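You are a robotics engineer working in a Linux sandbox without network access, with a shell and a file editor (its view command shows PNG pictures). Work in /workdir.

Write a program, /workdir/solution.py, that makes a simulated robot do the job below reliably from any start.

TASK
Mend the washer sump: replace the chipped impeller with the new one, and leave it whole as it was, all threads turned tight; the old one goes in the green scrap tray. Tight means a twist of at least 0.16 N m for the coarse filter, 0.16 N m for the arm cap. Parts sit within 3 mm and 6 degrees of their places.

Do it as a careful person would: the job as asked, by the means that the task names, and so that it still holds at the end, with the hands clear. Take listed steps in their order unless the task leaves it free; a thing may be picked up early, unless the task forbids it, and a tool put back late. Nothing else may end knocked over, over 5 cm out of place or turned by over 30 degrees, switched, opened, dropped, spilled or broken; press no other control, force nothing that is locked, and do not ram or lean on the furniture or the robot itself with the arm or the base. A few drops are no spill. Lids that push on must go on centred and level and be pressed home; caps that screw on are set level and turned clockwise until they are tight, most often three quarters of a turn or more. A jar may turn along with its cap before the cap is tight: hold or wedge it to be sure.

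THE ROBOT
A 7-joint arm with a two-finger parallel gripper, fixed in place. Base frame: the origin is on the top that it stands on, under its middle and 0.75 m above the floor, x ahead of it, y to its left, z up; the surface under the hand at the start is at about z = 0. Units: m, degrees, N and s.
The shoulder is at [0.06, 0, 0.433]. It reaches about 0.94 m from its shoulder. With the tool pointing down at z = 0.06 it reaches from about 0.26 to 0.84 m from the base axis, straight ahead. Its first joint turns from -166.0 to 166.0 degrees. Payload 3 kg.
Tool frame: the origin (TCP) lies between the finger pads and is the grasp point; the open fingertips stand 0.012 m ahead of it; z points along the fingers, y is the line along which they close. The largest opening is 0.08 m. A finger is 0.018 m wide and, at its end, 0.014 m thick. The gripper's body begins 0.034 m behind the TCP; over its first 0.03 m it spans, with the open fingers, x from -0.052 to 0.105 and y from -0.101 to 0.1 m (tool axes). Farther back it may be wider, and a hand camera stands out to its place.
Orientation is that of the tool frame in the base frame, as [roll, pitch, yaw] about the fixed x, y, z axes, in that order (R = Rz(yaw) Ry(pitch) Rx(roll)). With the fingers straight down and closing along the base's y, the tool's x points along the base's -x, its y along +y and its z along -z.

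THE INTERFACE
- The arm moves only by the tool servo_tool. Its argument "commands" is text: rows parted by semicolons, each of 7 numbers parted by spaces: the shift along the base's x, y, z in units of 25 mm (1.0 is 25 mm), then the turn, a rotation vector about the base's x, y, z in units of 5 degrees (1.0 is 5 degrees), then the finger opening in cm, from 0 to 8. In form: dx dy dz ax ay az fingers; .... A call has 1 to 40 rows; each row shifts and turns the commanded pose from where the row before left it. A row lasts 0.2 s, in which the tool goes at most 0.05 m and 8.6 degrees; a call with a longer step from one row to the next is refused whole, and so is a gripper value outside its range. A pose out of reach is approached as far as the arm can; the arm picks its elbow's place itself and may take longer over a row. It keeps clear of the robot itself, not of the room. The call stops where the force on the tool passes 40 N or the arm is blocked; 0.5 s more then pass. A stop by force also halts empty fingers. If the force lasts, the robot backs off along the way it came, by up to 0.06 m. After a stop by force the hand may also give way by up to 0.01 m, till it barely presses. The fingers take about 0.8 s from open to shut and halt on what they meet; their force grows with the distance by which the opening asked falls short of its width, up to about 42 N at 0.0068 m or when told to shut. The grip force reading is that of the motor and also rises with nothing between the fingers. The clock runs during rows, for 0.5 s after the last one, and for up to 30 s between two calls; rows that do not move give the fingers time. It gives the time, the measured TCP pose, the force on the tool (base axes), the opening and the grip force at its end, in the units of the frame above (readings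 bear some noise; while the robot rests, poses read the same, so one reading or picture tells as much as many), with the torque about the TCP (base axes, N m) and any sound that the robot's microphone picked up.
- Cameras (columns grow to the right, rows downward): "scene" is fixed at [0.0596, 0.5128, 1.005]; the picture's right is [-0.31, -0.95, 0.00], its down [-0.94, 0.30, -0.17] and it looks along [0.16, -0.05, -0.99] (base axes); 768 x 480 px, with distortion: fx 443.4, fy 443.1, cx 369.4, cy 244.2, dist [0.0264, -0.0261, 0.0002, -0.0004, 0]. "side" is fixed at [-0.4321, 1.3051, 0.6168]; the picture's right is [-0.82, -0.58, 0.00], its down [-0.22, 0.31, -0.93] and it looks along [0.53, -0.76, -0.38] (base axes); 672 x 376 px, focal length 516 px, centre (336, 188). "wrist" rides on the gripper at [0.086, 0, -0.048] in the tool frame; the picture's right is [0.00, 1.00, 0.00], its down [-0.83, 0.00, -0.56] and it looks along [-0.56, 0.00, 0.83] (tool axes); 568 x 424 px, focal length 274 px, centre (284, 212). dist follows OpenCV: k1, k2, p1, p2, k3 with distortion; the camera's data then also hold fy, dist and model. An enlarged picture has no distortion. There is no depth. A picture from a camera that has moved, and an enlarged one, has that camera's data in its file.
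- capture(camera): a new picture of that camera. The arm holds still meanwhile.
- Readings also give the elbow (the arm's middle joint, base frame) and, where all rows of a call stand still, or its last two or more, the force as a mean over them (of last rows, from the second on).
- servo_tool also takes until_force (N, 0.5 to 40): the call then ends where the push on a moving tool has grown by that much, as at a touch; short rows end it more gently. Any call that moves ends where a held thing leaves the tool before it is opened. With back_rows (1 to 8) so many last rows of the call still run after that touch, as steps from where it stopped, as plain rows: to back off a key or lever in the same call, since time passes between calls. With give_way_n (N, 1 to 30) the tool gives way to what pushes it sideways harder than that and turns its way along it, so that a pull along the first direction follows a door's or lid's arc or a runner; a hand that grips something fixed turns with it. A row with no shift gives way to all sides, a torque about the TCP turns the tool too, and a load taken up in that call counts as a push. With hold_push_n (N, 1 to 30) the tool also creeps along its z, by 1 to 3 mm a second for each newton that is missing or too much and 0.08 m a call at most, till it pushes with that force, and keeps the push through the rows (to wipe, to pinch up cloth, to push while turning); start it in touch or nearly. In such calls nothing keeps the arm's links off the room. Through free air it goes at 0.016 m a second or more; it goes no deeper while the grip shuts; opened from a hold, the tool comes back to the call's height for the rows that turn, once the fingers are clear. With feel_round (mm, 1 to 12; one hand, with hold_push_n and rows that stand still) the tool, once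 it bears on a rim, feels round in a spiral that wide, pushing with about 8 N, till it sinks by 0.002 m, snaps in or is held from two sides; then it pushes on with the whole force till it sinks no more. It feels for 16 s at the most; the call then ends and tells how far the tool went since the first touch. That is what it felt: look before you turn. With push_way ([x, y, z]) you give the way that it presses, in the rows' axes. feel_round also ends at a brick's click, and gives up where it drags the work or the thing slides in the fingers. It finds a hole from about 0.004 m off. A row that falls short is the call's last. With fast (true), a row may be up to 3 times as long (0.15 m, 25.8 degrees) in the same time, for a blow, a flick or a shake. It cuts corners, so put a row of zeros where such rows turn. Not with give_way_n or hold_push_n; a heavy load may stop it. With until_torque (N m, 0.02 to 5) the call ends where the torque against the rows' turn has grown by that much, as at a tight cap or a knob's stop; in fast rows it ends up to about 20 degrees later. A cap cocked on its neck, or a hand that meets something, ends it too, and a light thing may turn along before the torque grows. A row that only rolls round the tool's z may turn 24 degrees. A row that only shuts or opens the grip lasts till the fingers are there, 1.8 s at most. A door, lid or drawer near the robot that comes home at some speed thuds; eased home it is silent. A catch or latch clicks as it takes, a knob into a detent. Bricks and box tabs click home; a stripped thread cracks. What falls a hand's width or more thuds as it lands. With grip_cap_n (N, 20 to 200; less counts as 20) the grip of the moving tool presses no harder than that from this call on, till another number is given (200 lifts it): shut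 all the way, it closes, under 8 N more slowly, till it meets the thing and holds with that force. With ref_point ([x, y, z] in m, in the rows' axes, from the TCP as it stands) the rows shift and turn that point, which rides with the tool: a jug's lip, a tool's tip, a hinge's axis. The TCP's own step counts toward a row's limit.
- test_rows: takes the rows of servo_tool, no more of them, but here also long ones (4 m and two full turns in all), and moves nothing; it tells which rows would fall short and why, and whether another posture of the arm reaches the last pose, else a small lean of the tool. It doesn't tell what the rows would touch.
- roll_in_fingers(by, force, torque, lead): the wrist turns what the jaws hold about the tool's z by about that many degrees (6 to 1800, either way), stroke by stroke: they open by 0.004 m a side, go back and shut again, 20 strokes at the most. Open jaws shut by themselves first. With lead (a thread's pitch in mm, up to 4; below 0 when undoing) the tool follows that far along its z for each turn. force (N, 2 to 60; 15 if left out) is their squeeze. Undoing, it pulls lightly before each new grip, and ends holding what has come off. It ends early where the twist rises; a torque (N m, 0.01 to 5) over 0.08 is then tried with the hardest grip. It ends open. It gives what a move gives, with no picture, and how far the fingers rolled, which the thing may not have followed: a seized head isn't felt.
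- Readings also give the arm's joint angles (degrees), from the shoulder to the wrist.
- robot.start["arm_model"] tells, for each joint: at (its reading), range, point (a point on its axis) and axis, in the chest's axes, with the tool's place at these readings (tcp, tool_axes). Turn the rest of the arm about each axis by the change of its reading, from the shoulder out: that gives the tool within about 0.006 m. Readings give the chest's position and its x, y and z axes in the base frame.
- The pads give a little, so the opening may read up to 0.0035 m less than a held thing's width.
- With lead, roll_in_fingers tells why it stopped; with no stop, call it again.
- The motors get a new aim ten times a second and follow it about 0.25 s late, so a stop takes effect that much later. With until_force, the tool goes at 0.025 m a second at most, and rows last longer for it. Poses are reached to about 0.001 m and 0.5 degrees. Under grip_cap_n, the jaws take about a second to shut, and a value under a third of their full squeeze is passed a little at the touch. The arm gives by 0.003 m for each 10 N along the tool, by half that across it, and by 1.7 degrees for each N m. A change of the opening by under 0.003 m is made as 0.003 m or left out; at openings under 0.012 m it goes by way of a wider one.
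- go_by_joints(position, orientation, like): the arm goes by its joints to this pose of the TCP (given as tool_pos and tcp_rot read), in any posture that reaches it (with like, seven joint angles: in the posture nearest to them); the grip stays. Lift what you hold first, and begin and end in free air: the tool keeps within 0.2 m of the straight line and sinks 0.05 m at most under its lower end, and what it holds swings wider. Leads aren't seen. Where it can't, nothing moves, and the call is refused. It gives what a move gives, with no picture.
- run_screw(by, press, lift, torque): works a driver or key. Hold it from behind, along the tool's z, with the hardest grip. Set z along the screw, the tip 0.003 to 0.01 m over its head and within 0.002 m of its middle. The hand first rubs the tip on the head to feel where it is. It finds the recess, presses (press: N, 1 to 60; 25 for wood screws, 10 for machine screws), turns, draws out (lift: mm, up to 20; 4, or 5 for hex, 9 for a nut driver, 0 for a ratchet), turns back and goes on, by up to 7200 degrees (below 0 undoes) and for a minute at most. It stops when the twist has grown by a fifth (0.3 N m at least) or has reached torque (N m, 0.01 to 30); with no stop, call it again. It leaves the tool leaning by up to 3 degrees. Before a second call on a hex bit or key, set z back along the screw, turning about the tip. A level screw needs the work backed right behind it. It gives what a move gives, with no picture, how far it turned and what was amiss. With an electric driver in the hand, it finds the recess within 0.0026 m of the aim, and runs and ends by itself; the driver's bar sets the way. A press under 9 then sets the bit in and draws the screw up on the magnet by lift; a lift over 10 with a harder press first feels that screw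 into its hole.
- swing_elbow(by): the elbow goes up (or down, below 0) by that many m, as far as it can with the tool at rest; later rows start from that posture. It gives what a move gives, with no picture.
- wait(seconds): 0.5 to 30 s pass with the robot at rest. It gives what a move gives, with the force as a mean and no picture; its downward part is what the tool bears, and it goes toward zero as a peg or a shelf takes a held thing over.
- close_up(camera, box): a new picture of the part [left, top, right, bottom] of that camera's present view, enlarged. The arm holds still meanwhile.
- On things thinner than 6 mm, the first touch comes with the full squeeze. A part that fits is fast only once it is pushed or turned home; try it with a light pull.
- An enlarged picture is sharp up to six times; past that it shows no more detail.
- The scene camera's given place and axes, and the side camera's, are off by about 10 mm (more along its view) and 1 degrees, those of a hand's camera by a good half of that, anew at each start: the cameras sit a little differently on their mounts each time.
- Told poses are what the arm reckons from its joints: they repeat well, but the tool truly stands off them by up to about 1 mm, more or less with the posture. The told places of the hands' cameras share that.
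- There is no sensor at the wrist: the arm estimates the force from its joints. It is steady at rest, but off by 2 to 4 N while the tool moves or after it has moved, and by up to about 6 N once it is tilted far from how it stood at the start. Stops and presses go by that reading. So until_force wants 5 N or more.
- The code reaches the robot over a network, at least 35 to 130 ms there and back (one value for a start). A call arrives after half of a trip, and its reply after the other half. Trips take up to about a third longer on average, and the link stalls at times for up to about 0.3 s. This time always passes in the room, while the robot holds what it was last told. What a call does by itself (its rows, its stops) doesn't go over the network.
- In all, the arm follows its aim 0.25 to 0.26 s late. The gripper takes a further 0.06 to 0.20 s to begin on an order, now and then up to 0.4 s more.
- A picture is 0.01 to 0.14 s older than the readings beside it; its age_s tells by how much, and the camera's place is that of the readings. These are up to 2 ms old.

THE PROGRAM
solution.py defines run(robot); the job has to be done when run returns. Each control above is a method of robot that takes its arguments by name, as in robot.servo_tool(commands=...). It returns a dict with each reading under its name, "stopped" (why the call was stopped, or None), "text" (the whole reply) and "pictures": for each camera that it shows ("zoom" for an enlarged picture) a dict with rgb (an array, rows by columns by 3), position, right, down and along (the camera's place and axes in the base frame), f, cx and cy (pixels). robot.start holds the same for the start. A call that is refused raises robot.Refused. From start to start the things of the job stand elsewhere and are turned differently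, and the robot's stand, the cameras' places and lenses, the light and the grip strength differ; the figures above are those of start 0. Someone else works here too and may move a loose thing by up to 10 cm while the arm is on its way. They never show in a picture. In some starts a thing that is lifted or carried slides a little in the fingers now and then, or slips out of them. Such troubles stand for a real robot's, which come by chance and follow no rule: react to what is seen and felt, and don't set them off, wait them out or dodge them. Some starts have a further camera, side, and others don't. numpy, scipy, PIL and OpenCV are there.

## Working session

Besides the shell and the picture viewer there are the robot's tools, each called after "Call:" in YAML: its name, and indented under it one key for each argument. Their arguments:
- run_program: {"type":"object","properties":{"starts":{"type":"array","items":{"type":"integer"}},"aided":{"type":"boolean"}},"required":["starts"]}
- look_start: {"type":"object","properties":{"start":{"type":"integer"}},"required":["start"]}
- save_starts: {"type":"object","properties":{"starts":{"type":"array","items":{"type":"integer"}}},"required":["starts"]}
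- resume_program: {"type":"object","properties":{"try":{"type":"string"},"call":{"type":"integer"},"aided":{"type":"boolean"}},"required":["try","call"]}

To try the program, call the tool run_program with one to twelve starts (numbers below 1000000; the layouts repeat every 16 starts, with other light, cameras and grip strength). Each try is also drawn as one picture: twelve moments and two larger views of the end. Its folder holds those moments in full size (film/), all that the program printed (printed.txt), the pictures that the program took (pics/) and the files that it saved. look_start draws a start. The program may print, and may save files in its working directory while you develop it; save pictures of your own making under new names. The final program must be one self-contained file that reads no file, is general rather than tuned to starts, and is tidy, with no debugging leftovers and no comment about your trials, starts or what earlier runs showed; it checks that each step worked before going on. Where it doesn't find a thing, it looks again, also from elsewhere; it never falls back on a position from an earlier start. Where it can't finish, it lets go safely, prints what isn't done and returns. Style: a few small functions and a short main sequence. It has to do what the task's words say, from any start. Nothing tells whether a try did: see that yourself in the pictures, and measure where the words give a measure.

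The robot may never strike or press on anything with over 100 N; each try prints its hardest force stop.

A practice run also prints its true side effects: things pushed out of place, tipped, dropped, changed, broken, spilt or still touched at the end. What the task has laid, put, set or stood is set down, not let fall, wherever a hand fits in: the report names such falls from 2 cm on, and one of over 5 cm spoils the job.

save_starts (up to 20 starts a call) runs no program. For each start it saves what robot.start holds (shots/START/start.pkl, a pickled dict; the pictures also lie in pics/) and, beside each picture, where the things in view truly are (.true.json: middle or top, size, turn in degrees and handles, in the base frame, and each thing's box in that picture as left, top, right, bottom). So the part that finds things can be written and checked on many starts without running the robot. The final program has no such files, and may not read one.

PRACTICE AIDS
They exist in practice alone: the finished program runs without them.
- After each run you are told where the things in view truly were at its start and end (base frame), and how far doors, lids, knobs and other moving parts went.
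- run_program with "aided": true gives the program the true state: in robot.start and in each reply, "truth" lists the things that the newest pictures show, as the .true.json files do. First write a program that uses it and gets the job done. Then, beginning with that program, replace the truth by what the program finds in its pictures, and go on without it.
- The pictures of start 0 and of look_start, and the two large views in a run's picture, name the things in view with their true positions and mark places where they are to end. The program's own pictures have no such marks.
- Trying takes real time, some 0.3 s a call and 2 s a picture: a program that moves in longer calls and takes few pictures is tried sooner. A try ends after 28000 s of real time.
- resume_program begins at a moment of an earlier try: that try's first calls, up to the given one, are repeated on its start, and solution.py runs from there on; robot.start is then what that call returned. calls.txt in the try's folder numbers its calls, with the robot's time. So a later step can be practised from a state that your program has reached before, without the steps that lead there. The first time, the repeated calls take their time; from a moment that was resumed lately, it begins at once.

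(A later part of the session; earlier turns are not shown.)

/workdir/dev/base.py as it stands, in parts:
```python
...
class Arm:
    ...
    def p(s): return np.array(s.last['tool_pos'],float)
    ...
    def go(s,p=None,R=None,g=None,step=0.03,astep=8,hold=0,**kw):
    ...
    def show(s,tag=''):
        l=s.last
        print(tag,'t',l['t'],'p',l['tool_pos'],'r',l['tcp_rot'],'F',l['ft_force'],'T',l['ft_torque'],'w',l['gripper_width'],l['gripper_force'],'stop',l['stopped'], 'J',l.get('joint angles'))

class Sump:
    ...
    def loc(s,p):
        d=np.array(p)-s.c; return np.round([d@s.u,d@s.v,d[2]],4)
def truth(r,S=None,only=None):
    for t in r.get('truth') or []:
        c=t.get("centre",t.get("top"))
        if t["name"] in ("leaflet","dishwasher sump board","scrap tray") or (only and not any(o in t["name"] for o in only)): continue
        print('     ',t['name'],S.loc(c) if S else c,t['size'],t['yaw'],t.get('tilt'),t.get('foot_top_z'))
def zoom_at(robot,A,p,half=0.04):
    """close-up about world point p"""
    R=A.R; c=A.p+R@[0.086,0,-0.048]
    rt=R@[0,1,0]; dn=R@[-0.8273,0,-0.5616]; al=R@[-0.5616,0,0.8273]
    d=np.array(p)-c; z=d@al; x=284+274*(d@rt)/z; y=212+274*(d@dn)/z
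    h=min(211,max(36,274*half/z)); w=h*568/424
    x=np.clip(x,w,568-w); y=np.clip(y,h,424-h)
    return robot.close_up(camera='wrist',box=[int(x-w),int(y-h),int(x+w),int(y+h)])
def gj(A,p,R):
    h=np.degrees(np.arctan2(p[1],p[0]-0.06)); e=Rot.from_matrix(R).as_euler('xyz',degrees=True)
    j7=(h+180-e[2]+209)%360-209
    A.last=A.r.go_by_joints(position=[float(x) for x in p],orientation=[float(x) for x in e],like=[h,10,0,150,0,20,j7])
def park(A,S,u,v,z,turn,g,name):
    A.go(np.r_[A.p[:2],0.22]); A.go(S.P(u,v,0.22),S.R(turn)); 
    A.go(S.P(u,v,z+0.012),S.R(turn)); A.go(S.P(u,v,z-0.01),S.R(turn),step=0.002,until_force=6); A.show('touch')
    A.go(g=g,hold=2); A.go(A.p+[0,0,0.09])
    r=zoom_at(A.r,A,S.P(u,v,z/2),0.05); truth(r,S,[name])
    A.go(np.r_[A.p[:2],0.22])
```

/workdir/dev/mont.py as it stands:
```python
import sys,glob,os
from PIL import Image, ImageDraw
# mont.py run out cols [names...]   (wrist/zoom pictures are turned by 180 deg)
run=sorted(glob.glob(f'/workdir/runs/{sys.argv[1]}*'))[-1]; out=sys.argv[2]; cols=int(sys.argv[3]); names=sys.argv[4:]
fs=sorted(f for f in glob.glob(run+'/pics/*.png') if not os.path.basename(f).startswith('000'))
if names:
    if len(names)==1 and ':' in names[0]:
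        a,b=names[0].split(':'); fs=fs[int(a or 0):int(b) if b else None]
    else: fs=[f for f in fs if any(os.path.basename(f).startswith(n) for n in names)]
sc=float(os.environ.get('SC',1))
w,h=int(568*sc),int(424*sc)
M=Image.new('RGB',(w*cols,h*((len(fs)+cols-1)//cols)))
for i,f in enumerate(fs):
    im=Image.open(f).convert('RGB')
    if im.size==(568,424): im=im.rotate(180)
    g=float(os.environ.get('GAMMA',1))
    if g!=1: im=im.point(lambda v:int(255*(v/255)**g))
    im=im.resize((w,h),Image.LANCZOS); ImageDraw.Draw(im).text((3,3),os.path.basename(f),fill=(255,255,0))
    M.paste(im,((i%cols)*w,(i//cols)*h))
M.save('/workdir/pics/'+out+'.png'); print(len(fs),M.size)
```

View /workdir/pics/v1.png

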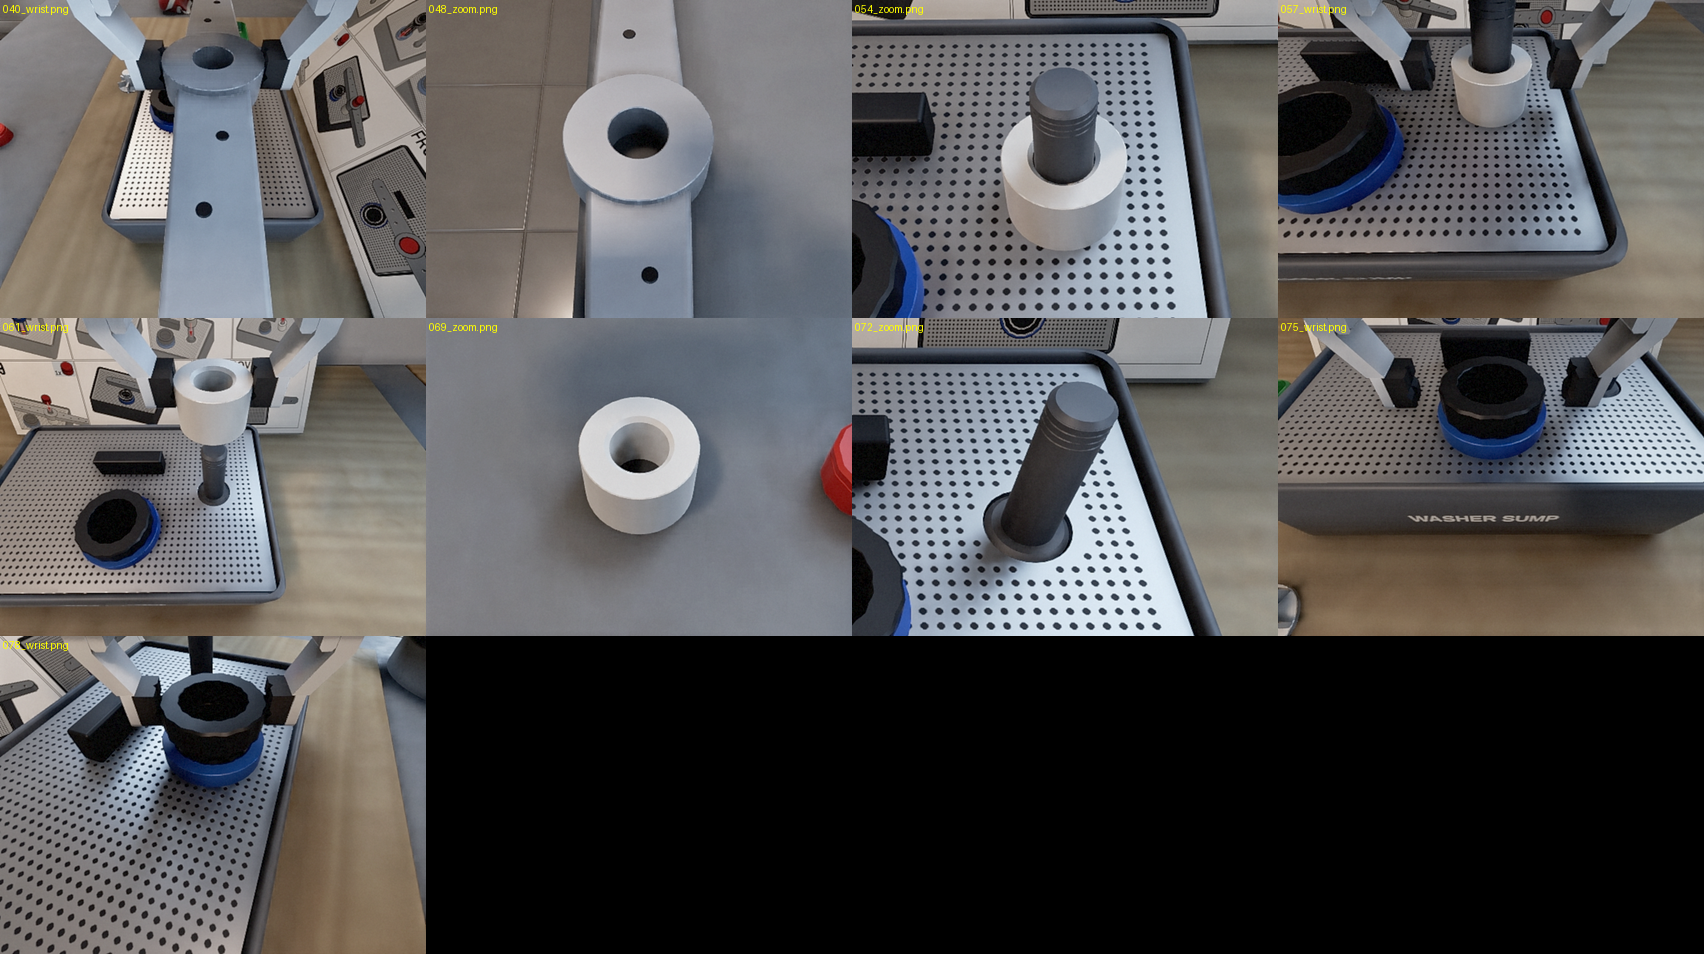

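View /workdir/pics/v.png

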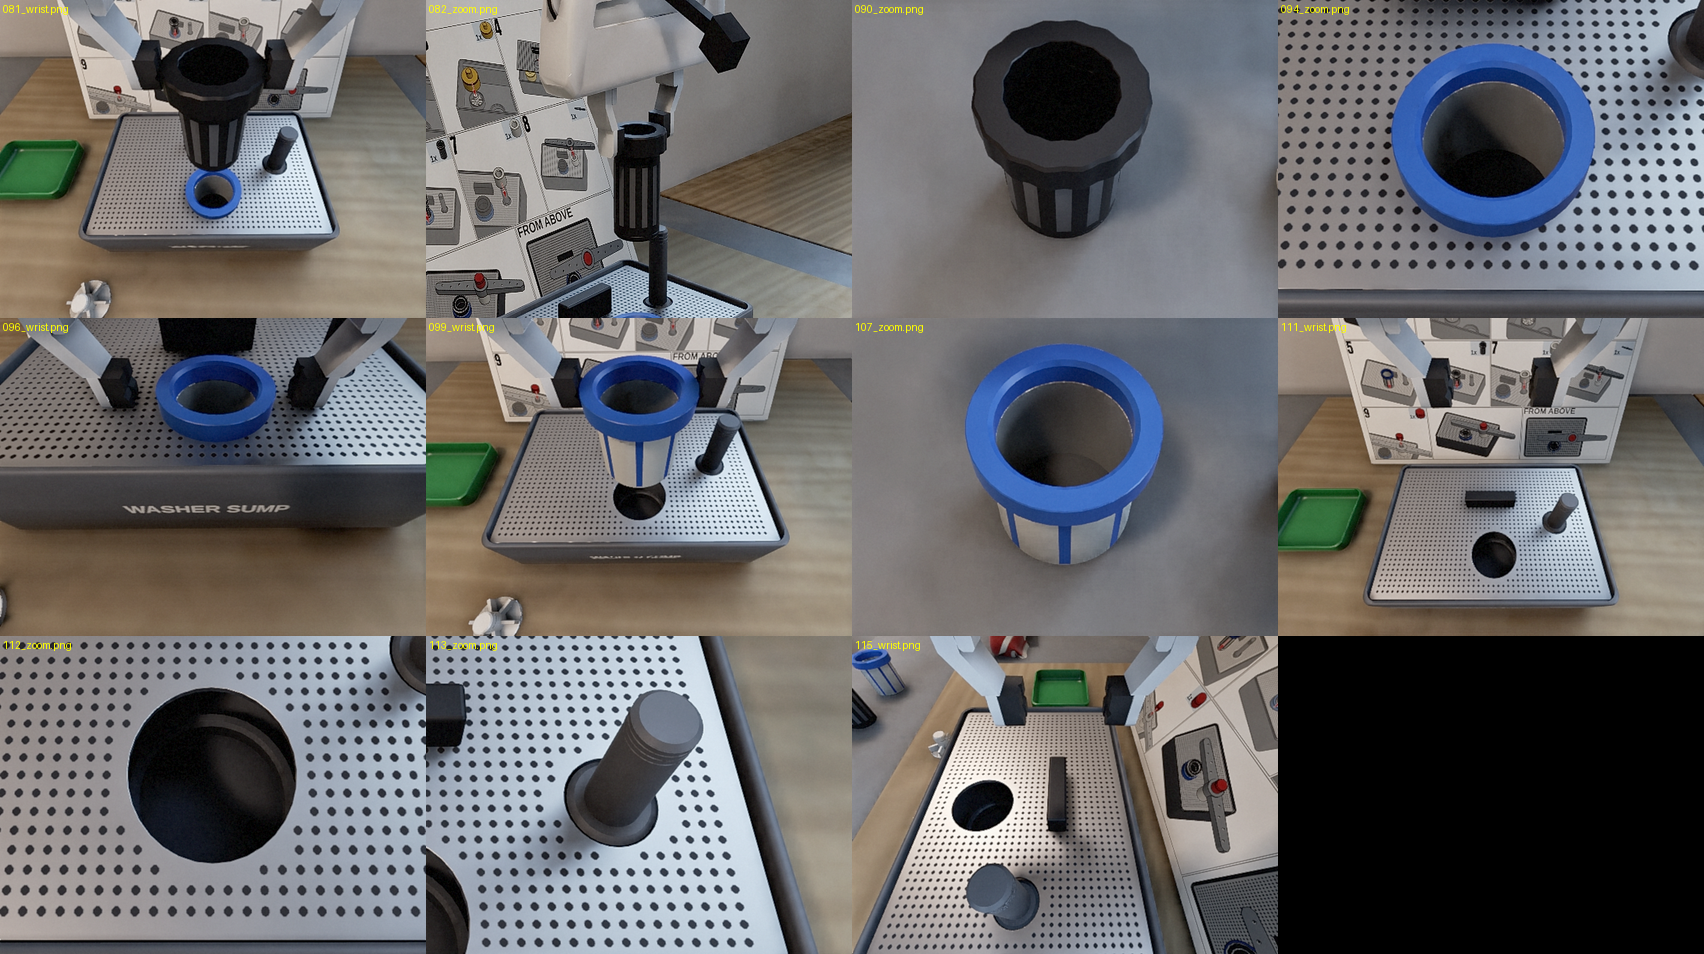

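```bash
cd /workdir; cat > dev/rect.py <<'EOF'
import pickle,json,numpy as np,cv2
exec(open('/workdir/dev/base.py').read())
def proj(pic,P):
    d=P-pic['position']; z=d@pic['along']; x=d@pic['right']/z; y=d@pic['down']/z
    if 'dist' in pic:
        k1,k2,p1,p2,k3=pic['dist']; r=x*x+y*y; s=1+k1*r+k2*r*r+k3*r**3
        x,y=x*s+2*p1*x*y+p2*(r+2*x*x), y*s+p1*(r+2*y*y)+2*p2*x*y
    return pic['cx']+pic['f']*x, pic['cy']+pic.get('fy',pic['f'])*y
tiles=[]
for s in (0,1,2,3,5,8,14,15,12):
    d=pickle.load(open(f'/workdir/shots/{s}/start.pkl','rb')); t={x['name']:x for x in json.load(open(f'/workdir/shots/{s}/pics/000_scene.true.json'))['things']}
    S=Sump(t['flat sieve']['centre'],t['flat sieve']['yaw'])
    U,V=np.meshgrid(np.arange(-0.8,0.6,0.0025),np.arange(0.4,-0.65,-0.0025))
    P=S.c+U[...,None]*S.u+V[...,None]*S.v
    x,y=proj(d['pictures']['scene'],P)
    im=cv2.remap(d['pictures']['scene']['rgb'],x.astype('f4'),y.astype('f4'),cv2.INTER_LINEAR)
    im=(255*(im/255)**0.75).astype('u1')
    for u in np.arange(-0.8,0.6,0.1):
        for v in np.arange(0.4,-0.65,-0.1):
            cv2.circle(im,(int(round((u+0.8)/0.0025)),int(round((0.4-v)/0.0025))),3 if abs(u)+abs(v)<.01 else 1,(0,255,255),-1)
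    sh=S.loc([0.06,0,0]); cv2.circle(im,(int((sh[0]+0.8)/0.0025),int((0.4-sh[1])/0.0025)),4,(255,0,255),-1)
    cv2.putText(im,str(s),(5,20),0,0.7,(255,255,0),2); tiles.append(im)
M=np.vstack([np.hstack(tiles[i:i+3]) for i in (0,3,6)]); cv2.imwrite('/workdir/pics/v.png',M[...,::-1])
EOF
python3 dev/rect.py
```

```text
(no output)
```

View /workdir/pics/v.png

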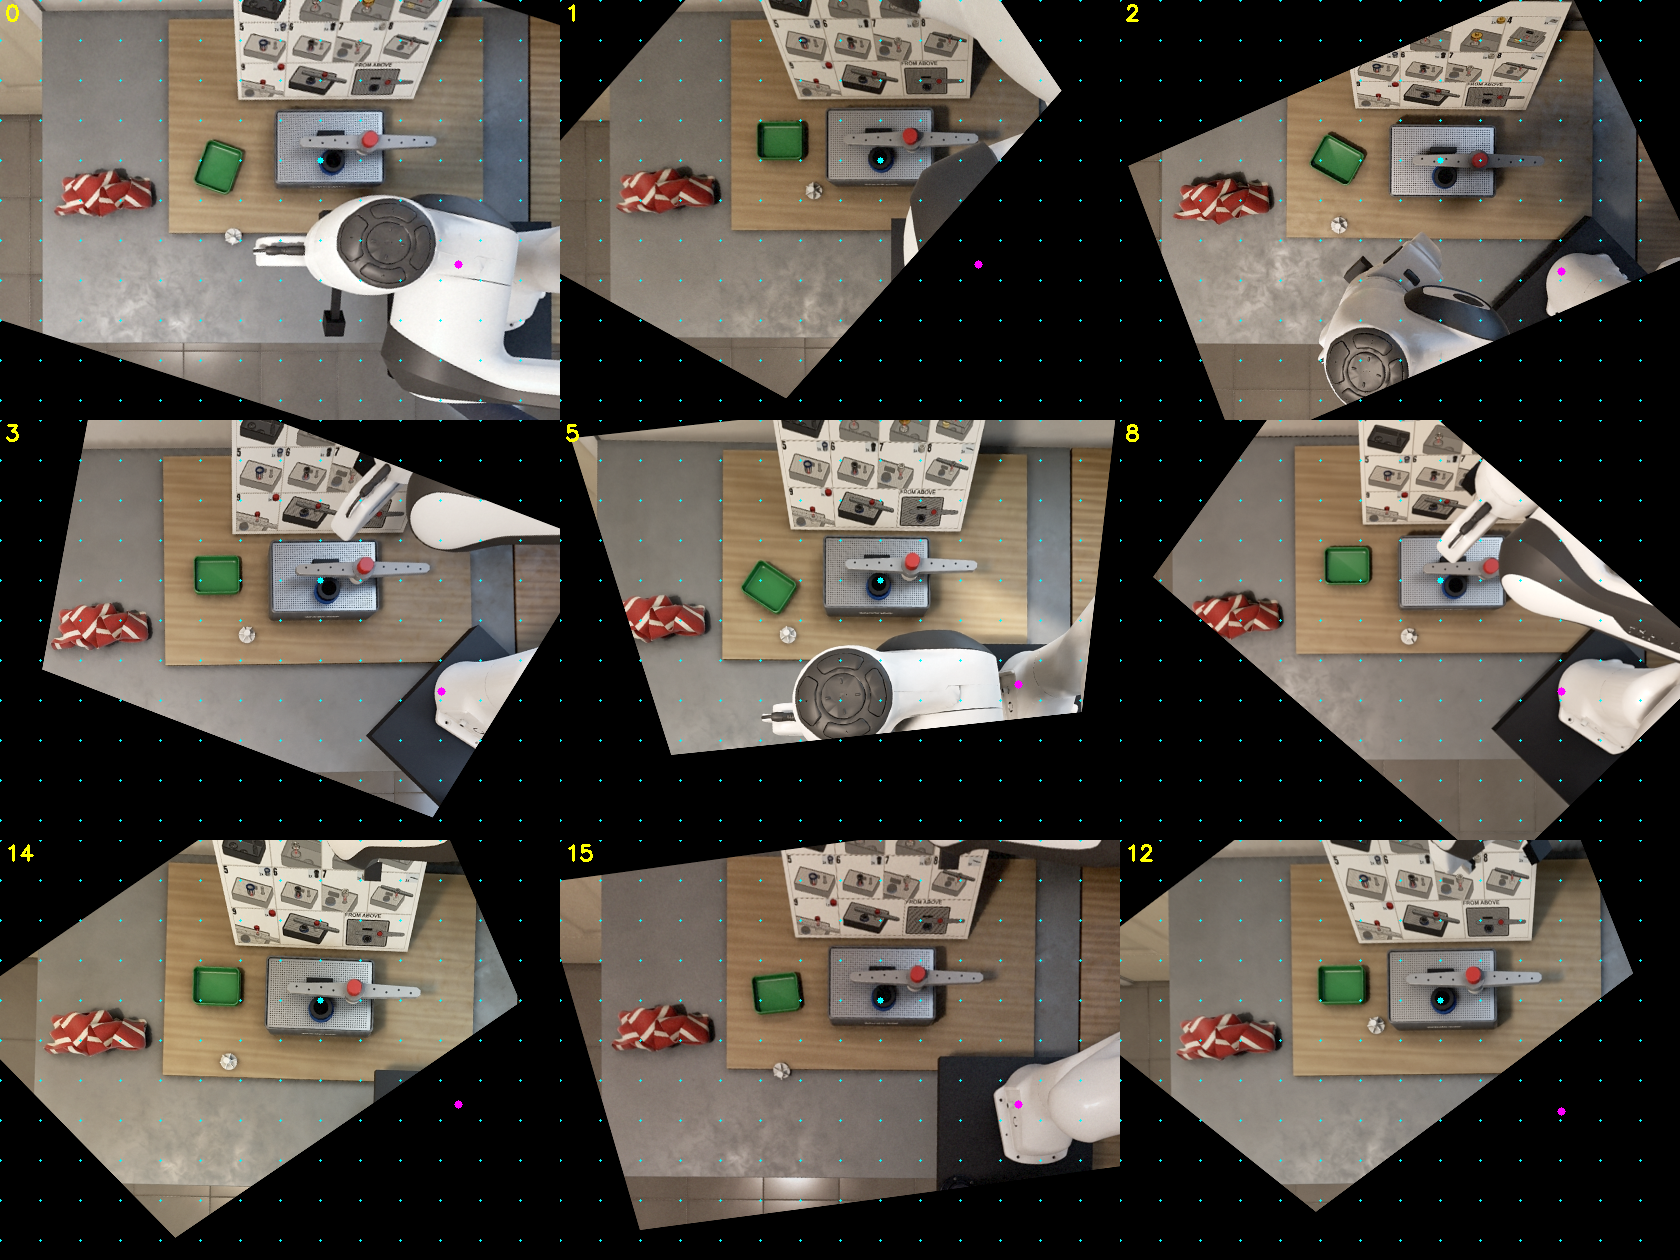

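```bash
cd /workdir; cat runs/008_start4/calls.txt | tail -2; cat dev/base.py > solution.py; cat >> solution.py <<'EOF'

def run(robot):
    A=Arm(robot); S=Sump([0.4716,0.0191],-135); A.show(); A.g=4
    robot.close_up(camera='side',box=[280,80,430,190])
    R=S.R(90,8); print(R)
    A.go(S.P(0.0,0.028,0.089),R,step=0.005,hold=2,until_force=8); A.show()
    r=robot.capture(camera='wrist')
    robot.close_up(camera='side',box=[260,130,410,240])
    A.go(g=0,hold=3); A.show('grip')
    A.go(A.p+[0,0,0.09],step=0.004,hold=3); A.show('lift'); print(A.last['mean force'])
    r=robot.capture(camera='wrist'); truth(r,S,['sieve','cover','impeller'])
    A.go(S.P(0.262,0.028+0.02,0.18),R); A.show()
    A.go(S.P(0.262,0.028+0.02,0.045),R); A.show()
    A.go(S.P(0.262,0.028+0.02,0.02),R,step=0.002,until_force=6); A.show('touch')
    A.go(g=4,hold=2); A.go(A.p+[0,0,0.17])
    r=robot.capture(camera='wrist'); truth(r,S,['sieve'])
    gj(A,S.P(0,0,0.25),S.R()); A.show('gj')
    r=robot.capture(camera='wrist'); truth(r,S,['sieve','cover','impeller'])
    A.go(S.P(-0.04,0,0.16),S.R(),hold=2)
    r=robot.capture(camera='wrist')
    zoom_at(robot,A,S.P(-0.075,0.025,0.04),0.045)
    zoom_at(robot,A,S.P(0.004,-0.036,0.025),0.045)
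EOF
```

```text
92 282.4 s servo_tool
93 282.5 s capture
```

Call:
resume_program:
  try: "008_start4"
  call: 92
  aided: true

```text
start 4: the program ran to its end; ended at 310 s after 19 calls; force stops 0; side effects: none; picture: runs/009_start4/film.png
truly, at the start (base frame, m): new impeller middle [0.465, 0.201, 0.025], turned 105.0 degrees; flat sieve middle [0.472, 0.019, 0.08], turned -135.0 degrees; fine filter middle [0.443, 0.042, 0.053], turned -135.0 degrees; bearing ring middle [0.418, -0.035, 0.085], turned -135.0 degrees; spray arm middle [0.418, -0.035, 0.107], turned -135.0 degrees; coarse filter middle [0.443, 0.042, 0.06], turned -135.0 degrees; arm cap middle [0.418, -0.035, 0.125], turned -135.0 degrees; scrap tray top [0.666, 0.178, 0.016], turned -135.0 degrees; washer sump middle [0.472, 0.019, 0.07], turned -135.0 degrees; leaflet middle [0.632, -0.141, 0.145], turned -135.0 degrees; dishwasher sump board middle [0.521, -0.031, 0.006], turned -135.0 degrees
truly, at the end (base frame, m): new impeller middle [0.465, 0.201, 0.025], turned 105.0 degrees; flat sieve middle [0.303, -0.182, 0.024], turned -135.0 degrees; fine filter middle [0.472, 0.444, 0.029], turned -135.0 degrees; bearing ring middle [0.33, 0.302, 0.013], turned -135.0 degrees; spray arm middle [0.302, 0.472, 0.009], turned -135.0 degrees; pump cover middle [0.523, 0.07, 0.046], turned -135.0 degrees; coarse filter middle [0.402, 0.373, 0.036], turned 46.0 degrees; arm cap middle [0.274, 0.245, 0.009], turned 45.0 degrees; scrap tray top [0.666, 0.178, 0.016], turned -135.0 degrees; washer sump middle [0.472, 0.019, 0.07], turned -135.0 degrees; dishwasher sump board middle [0.521, -0.031, 0.006], turned -135.0 degrees; leaflet middle [0.632, -0.141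, 0.145], turned -135.0 degrees; green scrap tray middle [0.666, 0.178, 0.023], turned -135.0 degrees
 t 282.4 p [0.4939, -0.0019, 0.1599] r [-179.9, 0.1, -135.2] F [0.6, 1.3, 2.8] T [-0.19, 0.2, 0.04] w 0.04 0.0 stop None J [1.0, 15.6, -1.0, 149.1, 1.0, 15.2, -45.7]
[[-0.70022527 -0.70710678 -0.09841024]
 [-0.70022527  0.70710678 -0.09841024]
 [ 0.1391731   0.         -0.99026807]]
 t 286.5 p [0.4905, -0.0002, 0.0895] r [-179.9, -8.2, -135.2] F [0.3, 0.7, 2.1] T [-0.11, 0.15, 0.14] w 0.04 0.1 stop None J [10.1, 28.9, -8.4, 142.5, -6.0, 14.9, -36.4]
grip t 288.6 p [0.4894, 0.0004, 0.0892] r [-179.9, -8.3, -135.1] F [-2.5, 3.4, 2.6] T [0.07, 0.21, 0.01] w 0.0136 35.1 stop None J [10.2, 28.9, -8.4, 142.6, -6.1, 14.9, -36.3]
lift t 294.4 p [0.4903, -0.0002, 0.1795] r [-179.8, -8.2, -135.2] F [0.2, -0.4, -1.0] T [-0.16, 0.07, 0.01] w 0.0136 35.0 stop None J [11.0, 12.8, -9.8, 146.4, -8.0, 27.0, -36.2]
[0.15, -0.52, -1.09]
      new impeller [-0.124  -0.1333  0.025 ] [0.04, 0.04, 0.025] 105.0 0 [0.012, 0.037]
      flat sieve [-0.0002  0.0018  0.17  ] [0.237, 0.158, 0.024] -135.0 0 [0.158, 0.183]
 t 297.0 p [0.3203, -0.2, 0.1803] r [180.0, -8.0, -134.9] F [0.7, 0.6, 0.8] T [-0.03, 0.2, 0.16] w 0.0136 35.2 stop None J [-9.3, 0.8, -30.4, 166.3, -29.1, 15.6, -56.6]
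 t 298.6 p [0.3206, -0.2005, 0.0448] r [180.0, -8.0, -134.9] F [0.4, -0.8, -0.9] T [0.0, 0.13, 0.06] w 0.0136 35.2 stop None J [-15.7, 36.3, -19.4, 156.9, -20.0, -10.4, -57.2]
touch t 300.8 p [0.3202, -0.2009, 0.0337] r [180.0, -8.2, -135.0] F [-0.3, 1.5, -0.4] T [-0.33, 0.01, 0.07] w 0.0136 35.4 stop stopped in row 8: the force on the tool changed by as much as was asked; the commanded pose now lies on the row's line, as far along as the tool got J [-15.5, 39.0, -19.2, 155.8, -19.6, -11.9, -56.7]
      flat sieve [0.2614 0.023  0.024 ] [0.237, 0.158, 0.024] -135.0 0 [0.012, 0.036]
gj t 307.6 p [0.4715, 0.0192, 0.2501] r [-180.0, -0.1, 134.9] F [-0.1, 1.9, 2.1] T [-0.27, 0.08, 0.01] w 0.0396 0.0 stop None J [7.8, -3.0, -5.3, 154.0, -0.5, 29.1, 48.1]
      new impeller [-0.124  -0.1333  0.025 ] [0.04, 0.04, 0.025] 105.0 0 [0.012, 0.037]
      flat sieve [0.2614 0.023  0.024 ] [0.237, 0.158, 0.024] -135.0 0 [0.012, 0.036]
      pump cover [-0.0723  0.0004  0.046 ] [0.059, 0.059, 0.039] -135.0 0 [0.026, 0.065]
```

```bash
cd /workdir; cat runs/009_start4/calls.txt | tail -2;GAMMA=0.7 SC=0.75 python3 dev/mont.py 009 v 4 1:; cat dev/base.py > solution.py; cat >> solution.py <<'EOF'

def run(robot):
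    A=Arm(robot); S=Sump([0.4716,0.0191],-135); A.show(); A.g=4
    A.go(S.P(-0.072,0,0.16),S.R(),hold=2)
    A.go(S.P(-0.072,0,0.064),S.R(),step=0.005,hold=2,until_force=8); A.show()
    r=robot.capture(camera='wrist')
    A.go(g=0,hold=3); A.show('grip')
    for i in range(6):
        A.go(A.p+[0,0,0.002],step=0.001,hold=2); A.show('lift')
    A.go(A.p+[0,0,0.09],step=0.004,hold=3); A.show('lift')
    r=robot.capture(camera='wrist'); truth(r,S,['cover','impeller'])
    A.go(np.r_[A.p[:2],0.3]); robot.close_up(camera='side',box=[250,40,400,150])
    park(A,S,-0.3,-0.13,0.05,0,4,'cover')
    A.go(S.P(-0.072,0.0,0.22),S.R(),hold=2)
    A.go(S.P(-0.072,0.0,0.12),S.R(),hold=2)
    r=zoom_at(robot,A,S.P(-0.072,0.0,0.035),0.035); truth(r,S,['impeller'])
    A.go(S.P(-0.072,0.04,0.12),S.R(),hold=2)
    r=zoom_at(robot,A,S.P(-0.072,0.0,0.035),0.035); truth(r,S,['impeller'])
EOF
```

```text
110 309.9 s close_up
111 310.0 s close_up
8 (1704, 636)
```

View /workdir/pics/v.png

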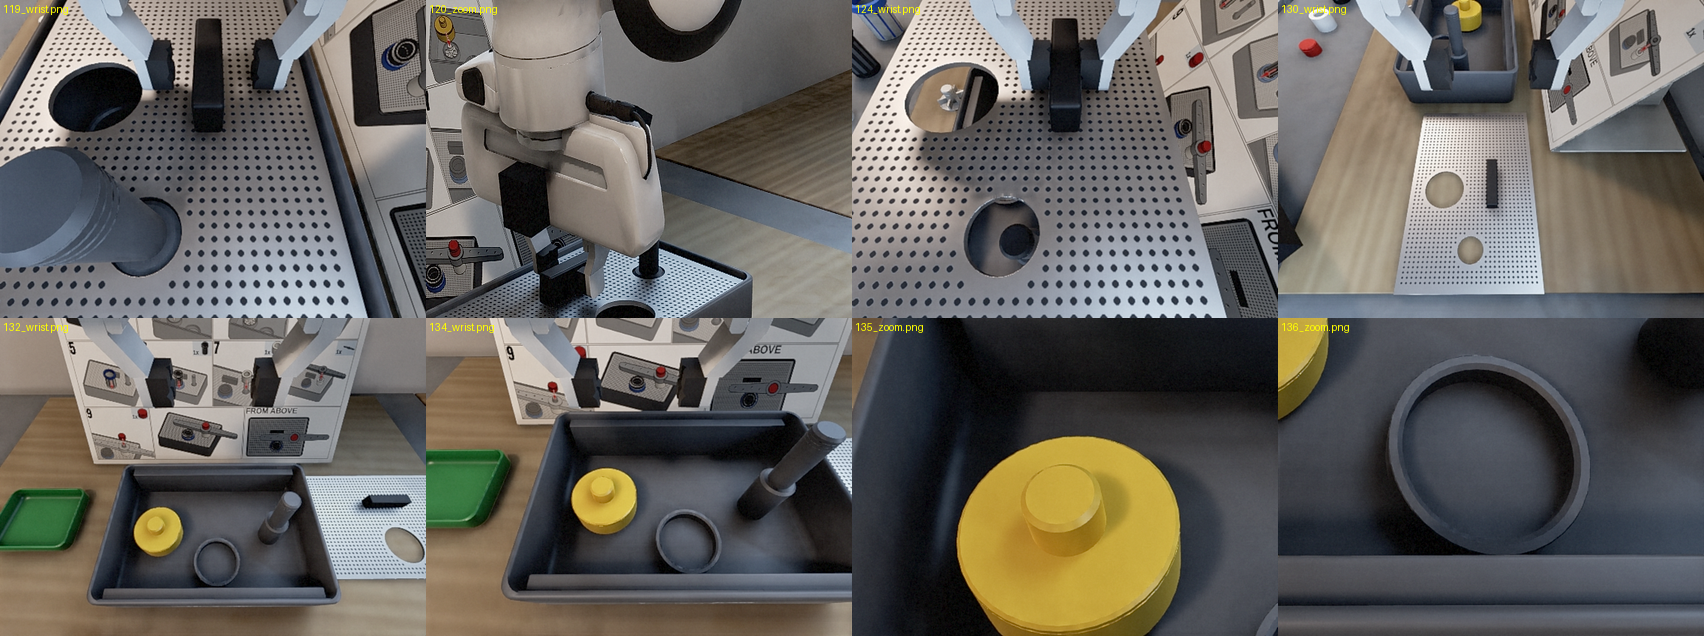

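Call:
resume_program:
  try: "009_start4"
  call: 108
  aided: true

```text
start 4: the program ran to its end; ended at 354 s after 27 calls; force stops 0; side effects: none; picture: runs/010_start4/film.png
truly, at the start (base frame, m): new impeller middle [0.465, 0.201, 0.025], turned 105.0 degrees; flat sieve middle [0.472, 0.019, 0.08], turned -135.0 degrees; fine filter middle [0.443, 0.042, 0.053], turned -135.0 degrees; bearing ring middle [0.418, -0.035, 0.085], turned -135.0 degrees; spray arm middle [0.418, -0.035, 0.107], turned -135.0 degrees; coarse filter middle [0.443, 0.042, 0.06], turned -135.0 degrees; arm cap middle [0.418, -0.035, 0.125], turned -135.0 degrees; scrap tray top [0.666, 0.178, 0.016], turned -135.0 degrees; washer sump middle [0.472, 0.019, 0.07], turned -135.0 degrees; leaflet middle [0.632, -0.141, 0.145], turned -135.0 degrees; dishwasher sump board middle [0.521, -0.031, 0.006], turned -135.0 degrees
truly, at the end (base frame, m): new impeller middle [0.465, 0.201, 0.025], turned 105.0 degrees; flat sieve middle [0.303, -0.182, 0.024], turned -135.0 degrees; fine filter middle [0.472, 0.444, 0.029], turned -135.0 degrees; bearing ring middle [0.33, 0.302, 0.013], turned -135.0 degrees; spray arm middle [0.302, 0.472, 0.009], turned -135.0 degrees; pump cover middle [0.592, 0.324, 0.032], turned -135.0 degrees; coarse filter middle [0.402, 0.373, 0.036], turned 46.0 degrees; arm cap middle [0.274, 0.245, 0.009], turned 45.0 degrees; chipped impeller middle [0.522, 0.07, 0.033], turned -135.0 degrees; scrap tray top [0.666, 0.178, 0.016], turned -135.0 degrees; washer sump middle [0.471, 0.019, 0.07], turned -135.0 degrees; dishwasher sump board middle [0.521, -0.031, 0.006], turned -135.0 degrees; leaflet middle [0.632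, -0.141, 0.145], turned -135.0 degrees; green scrap tray middle [0.666, 0.178, 0.023], turned -135.0 degrees
 1.5] T [-0.13, 0.14, 0.09] w 0.0396 0.0 stop None J [7.7, 35.5, 0.4, 137.5, -1.7, 7.1, 54.7]
grip t 318.0 p [0.5225, 0.0687, 0.0646] r [-180.0, 0.0, 135.0] F [0.3, 0.4, 0.6] T [-0.11, 0.25, -0.02] w 0.0188 35.0 stop None J [7.7, 35.5, 0.4, 137.5, -1.7, 7.1, 54.7]
lift t 319.6 p [0.5225, 0.0685, 0.0661] r [-180.0, 0.0, 135.0] F [-0.2, 0.5, 0.6] T [-0.16, 0.09, 0.03] w 0.0188 34.9 stop None J [7.7, 35.2, 0.4, 137.6, -1.7, 7.3, 54.7]
lift t 321.2 p [0.5223, 0.0687, 0.068] r [-180.0, 0.0, 135.0] F [-0.4, 0.8, 0.9] T [-0.12, 0.01, 0.03] w 0.0188 34.5 stop None J [7.7, 34.9, 0.4, 137.7, -1.7, 7.4, 54.7]
lift t 322.9 p [0.5222, 0.0685, 0.0697] r [-180.0, 0.0, 135.0] F [-0.8, 0.6, 0.3] T [-0.16, 0.01, -0.02] w 0.0188 35.0 stop None J [7.7, 34.5, 0.4, 137.9, -1.7, 7.6, 54.7]
lift t 324.5 p [0.5221, 0.0685, 0.0723] r [-180.0, 0.0, 135.0] F [-1.3, -0.4, -0.3] T [-0.03, -0.11, 0.04] w 0.0188 35.1 stop None J [7.7, 34.1, 0.4, 138.1, -1.7, 7.8, 54.7]
lift t 326.1 p [0.5223, 0.0687, 0.0741] r [-180.0, 0.0, 135.0] F [0.3, 1.2, -0.1] T [-0.23, 0.06, -0.03] w 0.0188 35.6 stop None J [7.7, 33.8, 0.5, 138.2, -1.6, 8.0, 54.7]
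lift t 327.7 p [0.5223, 0.0686, 0.076] r [-180.0, 0.0, 135.0] F [1.2, 0.3, -0.4] T [0.02, 0.23, 0.06] w 0.0188 35.4 stop None J [7.6, 33.4, 0.5, 138.3, -1.6, 8.3, 54.7]
lift t 333.6 p [0.5221, 0.0688, 0.1663] r [-180.0, 0.0, 135.0] F [-1.2, 0.2, 0.4] T [-0.04, -0.01, 0.1] w 0.0188 35.1 stop None J [7.4, 17.8, 0.9, 143.0, -0.8, 19.2, 54.0]
      new impeller [-0.124  -0.1333  0.025 ] [0.04, 0.04, 0.025] 105.0 0 [0.012, 0.037]
      pump cover [-0.0716 -0.0004  0.147 ] [0.059, 0.059, 0.039] -135.0 0 [0.127, 0.167]
      chipped impeller [-0.0716 -0.0004  0.033 ] [0.04, 0.04, 0.025] -135.0 0 [0.02, 0.045]
touch t 343.4 p [0.592, 0.3233, 0.0506] r [-180.0, 0.0, 135.0] F [-1.3, -1.2, 2.0] T [0.11, 0.04, 0.03] w 0.0188 35.2 stop stopped in row 9: the force on the tool changed by as much as was asked; the commanded pose now lies on the row's line, as far along as the tool got J [26.8, 50.7, 4.1, 104.1, -7.4, 25.5, 81.1]
      pump cover [-0.3007 -0.1305  0.032 ] [0.059, 0.059, 0.039] -135.0 0 [0.012, 0.051]
      new impeller [-0.124  -0.1333  0.025 ] [0.04, 0.04, 0.025] 105.0 0 [0.012, 0.037]
      chipped impeller [-0.0716 -0.0004  0.033 ] [0.04, 0.04, 0.025] -135.0 0 [0.02, 0.045]
      new impeller [-0.124  -0.1333  0.025 ] [0.04, 0.04, 0.025] 105.0 0 [0.012, 0.037]
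      chipped impeller [-0.0716 -0.0004  0.033 ] [0.04, 0.04, 0.025] -135.0 0 [0.02, 0.045]
```

```bash
cd /workdir; cat runs/010_start4/calls.txt | tail -2; head -8 runs/010_start4/printed.txt | cut -c1-150; GAMMA=0.7 python3 dev/mont.py 010 v 3
```

```text
134 353.8 s servo_tool
135 353.9 s close_up
 t 309.6 p [0.5002, 0.0465, 0.16] r [-180.0, 0.0, 135.0] F [-1.0, -0.3, 1.6] T [0.03, 0.06, 0.13] w 0.0396 0.0 stop None J [4.4, 16.4, 1.4, 147.4, -1.
 t 316.0 p [0.5225, 0.0687, 0.0647] r [-180.0, 0.0, 135.0] F [0.0, 1.1, 1.5] T [-0.13, 0.14, 0.09] w 0.0396 0.0 stop None J [7.7, 35.5, 0.4, 137.5, -1
grip t 318.0 p [0.5225, 0.0687, 0.0646] r [-180.0, 0.0, 135.0] F [0.3, 0.4, 0.6] T [-0.11, 0.25, -0.02] w 0.0188 35.0 stop None J [7.7, 35.5, 0.4, 137
lift t 319.6 p [0.5225, 0.0685, 0.0661] r [-180.0, 0.0, 135.0] F [-0.2, 0.5, 0.6] T [-0.16, 0.09, 0.03] w 0.0188 34.9 stop None J [7.7, 35.2, 0.4, 137
lift t 321.2 p [0.5223, 0.0687, 0.068] r [-180.0, 0.0, 135.0] F [-0.4, 0.8, 0.9] T [-0.12, 0.01, 0.03] w 0.0188 34.5 stop None J [7.7, 34.9, 0.4, 137.
lift t 322.9 p [0.5222, 0.0685, 0.0697] r [-180.0, 0.0, 135.0] F [-0.8, 0.6, 0.3] T [-0.16, 0.01, -0.02] w 0.0188 35.0 stop None J [7.7, 34.5, 0.4, 13
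lift t 324.5 p [0.5221, 0.0685, 0.0723] r [-180.0, 0.0, 135.0] F [-1.3, -0.4, -0.3] T [-0.03, -0.11, 0.04] w 0.0188 35.1 stop None J [7.7, 34.1, 0.4, 
lift t 326.1 p [0.5223, 0.0687, 0.0741] r [-180.0, 0.0, 135.0] F [0.3, 1.2, -0.1] T [-0.23, 0.06, -0.03] w 0.0188 35.6 stop None J [7.7, 33.8, 0.5, 13
6 (1704, 848)
```

View /workdir/pics/v.png

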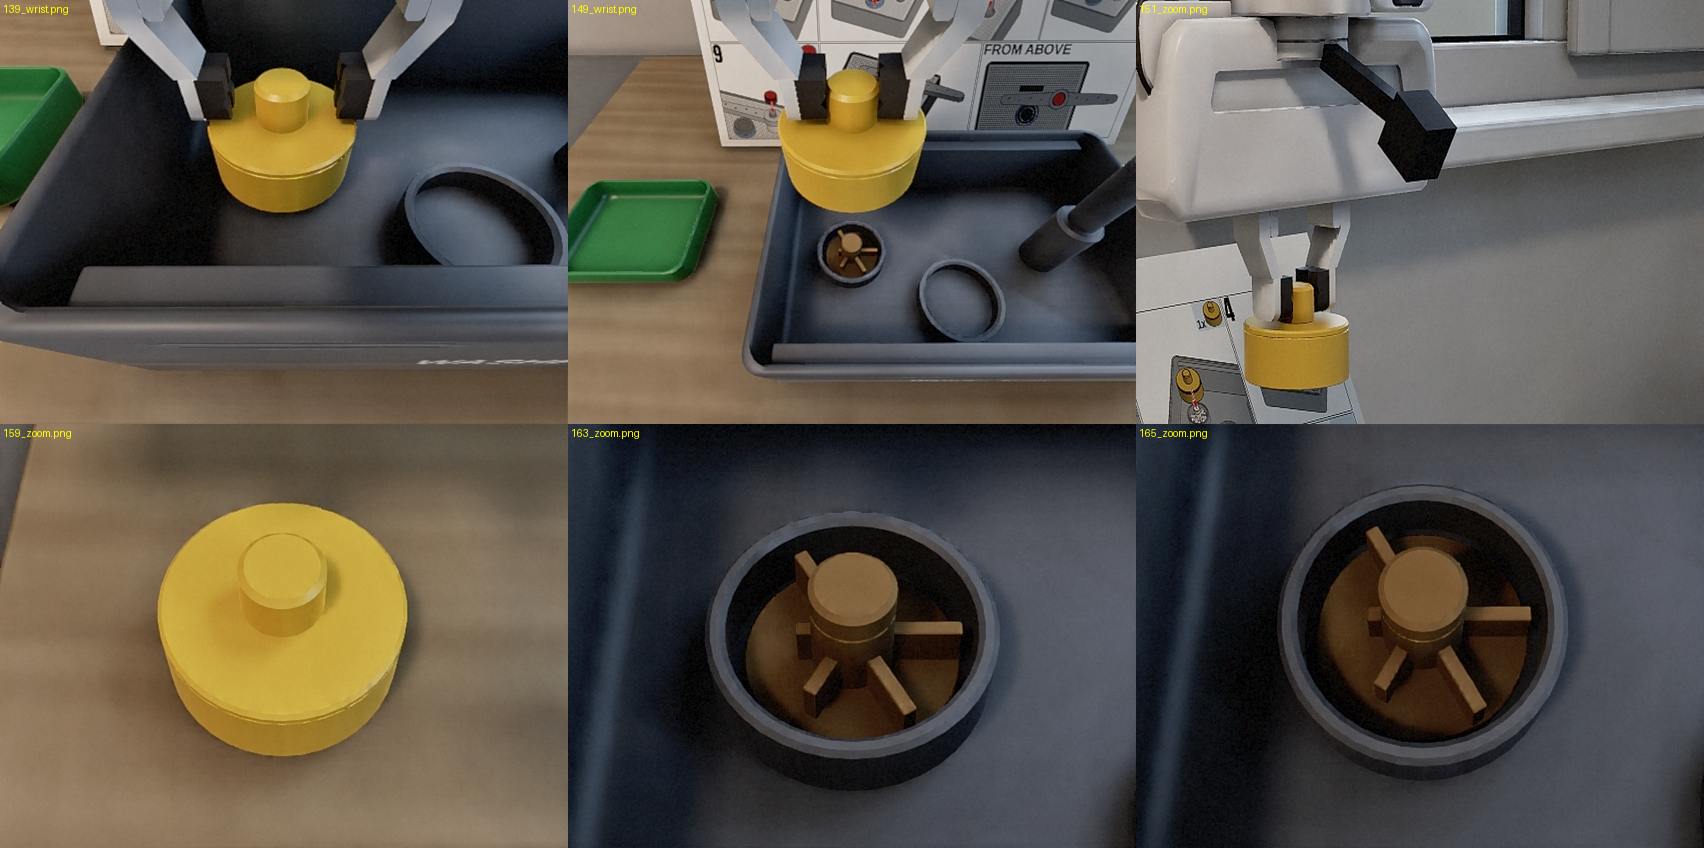

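```bash
cd /workdir; cat dev/base.py > solution.py; cat >> solution.py <<'EOF'

def run(robot):
    A=Arm(robot); S=Sump([0.4716,0.0191],-135); A.show(); A.g=3
    A.go(S.P(-0.072,0,0.10),S.R(),hold=2)
    A.go(S.P(-0.072,0,0.0475),S.R(),step=0.005,hold=2,until_force=8); A.show()
    r=robot.capture(camera='wrist')
    A.go(g=0,hold=3); A.show('grip')
    for i in range(4):
        A.go(A.p+[0,0,0.002],step=0.001,hold=2); A.show('lift')
    A.go(A.p+[0,0,0.07],step=0.004,hold=3); A.show('lift')
    r=zoom_at(robot,A,S.P(-0.072,0.0,0.03),0.03); truth(r,S,['impeller'])
    r=zoom_at(robot,A,A.p-[0,0,0.012],0.025)
    park(A,S,-0.25,0.025,0.044,0,3,'chipped')
    A.go(S.P(-0.072,0.0,0.22),S.R(),hold=2)
    A.go(S.P(-0.072,0.03,0.10),S.R(),hold=2)
    r=zoom_at(robot,A,S.P(-0.072,0.0,0.03),0.015)
    A.go(S.P(-0.072,0.03,0.15),S.R(),hold=2)
    A.go(S.P(-0.124,-0.1333,0.15),S.R(),hold=2)
    A.go(S.P(-0.124,-0.1333,0.09),S.R(),hold=2)
    r=zoom_at(robot,A,S.P(-0.124,-0.1333,0.025),0.025)
    A.go(S.P(-0.124,-0.1333,0.0395),S.R(),step=0.005,hold=2,until_force=8); A.show()
    A.go(g=0,hold=3); A.show('grip')
    A.go(A.p+[0,0,0.1],hold=2)
    r=zoom_at(robot,A,A.p-[0,0,0.012],0.025); truth(r,S,['impeller'])
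    A.go(S.P(-0.072,0,0.14),S.R(),hold=2)
    A.go(S.P(-0.072,0,0.08),S.R(),hold=2); A.show()
    r=robot.capture(camera='wrist'); truth(r,S,['new impeller'])
    A.go(S.P(-0.072,0,0.04),S.R(),step=0.002,until_force=6); A.show('touch')
    r=robot.capture(camera='wrist'); truth(r,S,['new impeller'])
EOF
```

```text
(no output)
```

Call:
resume_program:
  try: "010_start4"
  call: 134
  aided: true

```text
start 4: the program ran to its end; ended at 407 s after 35 calls; force stops 0; side effects: dw impeller is still touched; picture: runs/011_start4/film.png
truly, at the start (base frame, m): new impeller middle [0.465, 0.201, 0.025], turned 105.0 degrees; flat sieve middle [0.472, 0.019, 0.08], turned -135.0 degrees; fine filter middle [0.443, 0.042, 0.053], turned -135.0 degrees; bearing ring middle [0.418, -0.035, 0.085], turned -135.0 degrees; spray arm middle [0.418, -0.035, 0.107], turned -135.0 degrees; coarse filter middle [0.443, 0.042, 0.06], turned -135.0 degrees; arm cap middle [0.418, -0.035, 0.125], turned -135.0 degrees; scrap tray top [0.666, 0.178, 0.016], turned -135.0 degrees; washer sump middle [0.472, 0.019, 0.07], turned -135.0 degrees; leaflet middle [0.632, -0.141, 0.145], turned -135.0 degrees; dishwasher sump board middle [0.521, -0.031, 0.006], turned -135.0 degrees
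truly, at the end (base frame, m): new impeller middle [0.523, 0.07, 0.049], turned 104.0 degrees; flat sieve middle [0.303, -0.182, 0.024], turned -135.0 degrees; fine filter middle [0.472, 0.444, 0.029], turned -135.0 degrees; bearing ring middle [0.33, 0.302, 0.013], turned -135.0 degrees; spray arm middle [0.302, 0.472, 0.009], turned -135.0 degrees; pump cover middle [0.592, 0.324, 0.032], turned -135.0 degrees; coarse filter middle [0.402, 0.373, 0.036], turned 46.0 degrees; arm cap middle [0.274, 0.245, 0.009], turned 45.0 degrees; chipped impeller middle [0.668, 0.178, 0.029], turned -136.0 degrees; scrap tray top [0.666, 0.178, 0.016], turned -135.0 degrees; washer sump middle [0.471, 0.019, 0.07], turned -135.0 degrees; dishwasher sump board middle [0.521, -0.031, 0.006], turned -135.0 degrees; green scrap tray middle [0.666, 0.178, 0.023], turned -135.0 degrees; leaflet middle [0.632, -0.141, 0.145], turned -135.0 degrees
014 35.7 stop None J [8.8, 38.0, -0.1, 136.2, 0.5, 5.9, 52.8]
lift t 363.4 p [0.5223, 0.0699, 0.052] r [-179.9, -0.1, 135.4] F [-0.3, -0.4, 2.0] T [-0.15, 0.11, 0.0] w 0.014 35.1 stop None J [8.8, 37.7, -0.1, 136.4, 0.5, 6.1, 52.8]
lift t 365.1 p [0.5221, 0.07, 0.0538] r [-179.9, -0.1, 135.4] F [0.1, 0.2, 1.4] T [-0.18, 0.07, 0.06] w 0.014 35.2 stop None J [8.8, 37.3, -0.1, 136.6, 0.5, 6.3, 52.8]
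lift t 366.7 p [0.5222, 0.07, 0.056] r [-179.9, -0.1, 135.4] F [-0.5, -0.7, 1.2] T [-0.03, 0.07, -0.03] w 0.014 34.6 stop None J [8.8, 37.0, -0.1, 136.7, 0.5, 6.5, 52.8]
lift t 371.5 p [0.5219, 0.07, 0.1264] r [-179.9, -0.1, 135.4] F [-0.2, 0.3, 3.0] T [-0.1, 0.15, 0.01] w 0.014 34.8 stop None J [7.6, 24.6, 0.8, 141.3, -1.3, 14.3, 54.1]
      new impeller [-0.124  -0.1333  0.025 ] [0.04, 0.04, 0.025] 105.0 0 [0.012, 0.037]
      chipped impeller [-0.0723  0.0004  0.111 ] [0.04, 0.04, 0.025] -135.0 1 [0.099, 0.124]
touch t 379.4 p [0.6672, 0.1783, 0.044] r [-180.0, 0.0, 135.0] F [0.5, -1.9, 0.9] T [0.09, 0.14, 0.11] w 0.014 34.6 stop stopped in row 9: the force on the tool changed by as much as was asked; the commanded pose now lies on the row's line, as far along as the tool got J [15.1, 52.7, 1.2, 101.2, -2.3, 26.2, 62.9]
      chipped impeller [-0.2512  0.0265  0.029 ] [0.04, 0.04, 0.025] -136.0 0 [0.016, 0.041]
 t 396.4 p [0.4653, 0.201, 0.0397] r [-180.0, 0.2, 135.3] F [1.1, 0.1, 1.2] T [-0.07, 0.25, -0.02] w 0.03 0.1 stop None J [26.3, 39.1, -0.2, 138.1, -1.5, 2.7, 72.5]
grip t 398.2 p [0.4654, 0.201, 0.0397] r [-180.0, 0.2, 135.3] F [1.2, 0.2, 1.4] T [-0.09, 0.24, -0.03] w 0.014 34.7 stop None J [26.3, 39.1, -0.2, 138.1, -1.5, 2.7, 72.5]
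      new impeller [-0.1247 -0.1326  0.125 ] [0.04, 0.04, 0.025] 105.0 0 [0.112, 0.137]
      chipped impeller [-0.2512  0.0265  0.029 ] [0.04, 0.04, 0.025] -136.0 0 [0.016, 0.041]
 t 403.8 p [0.5225, 0.0697, 0.08] r [179.9, 0.0, 134.9] F [1.0, 0.4, 0.7] T [-0.15, 0.27, 0.06] w 0.014 34.7 stop None J [8.1, 32.7, 0.3, 138.6, -1.0, 8.6, 54.4]
      new impeller [-0.0723  0.0004  0.065 ] [0.04, 0.04, 0.025] 104.0 0 [0.052, 0.078]
touch t 406.6 p [0.5232, 0.0702, 0.0639] r [-180.0, 0.0, 134.9] F [-0.5, -0.7, 1.0] T [-0.18, 0.09, 0.09] w 0.014 35.1 stop stopped in row 10: the force on the tool changed by as much as was asked; the commanded pose now lies on the row's line, as far along as the tool got J [8.3, 35.6, 0.2, 137.3, -0.9, 7.0, 54.3]
      new impeller [-0.0723  0.0004  0.049 ] [0.04, 0.04, 0.025] 104.0 0 [0.036, 0.061]
```

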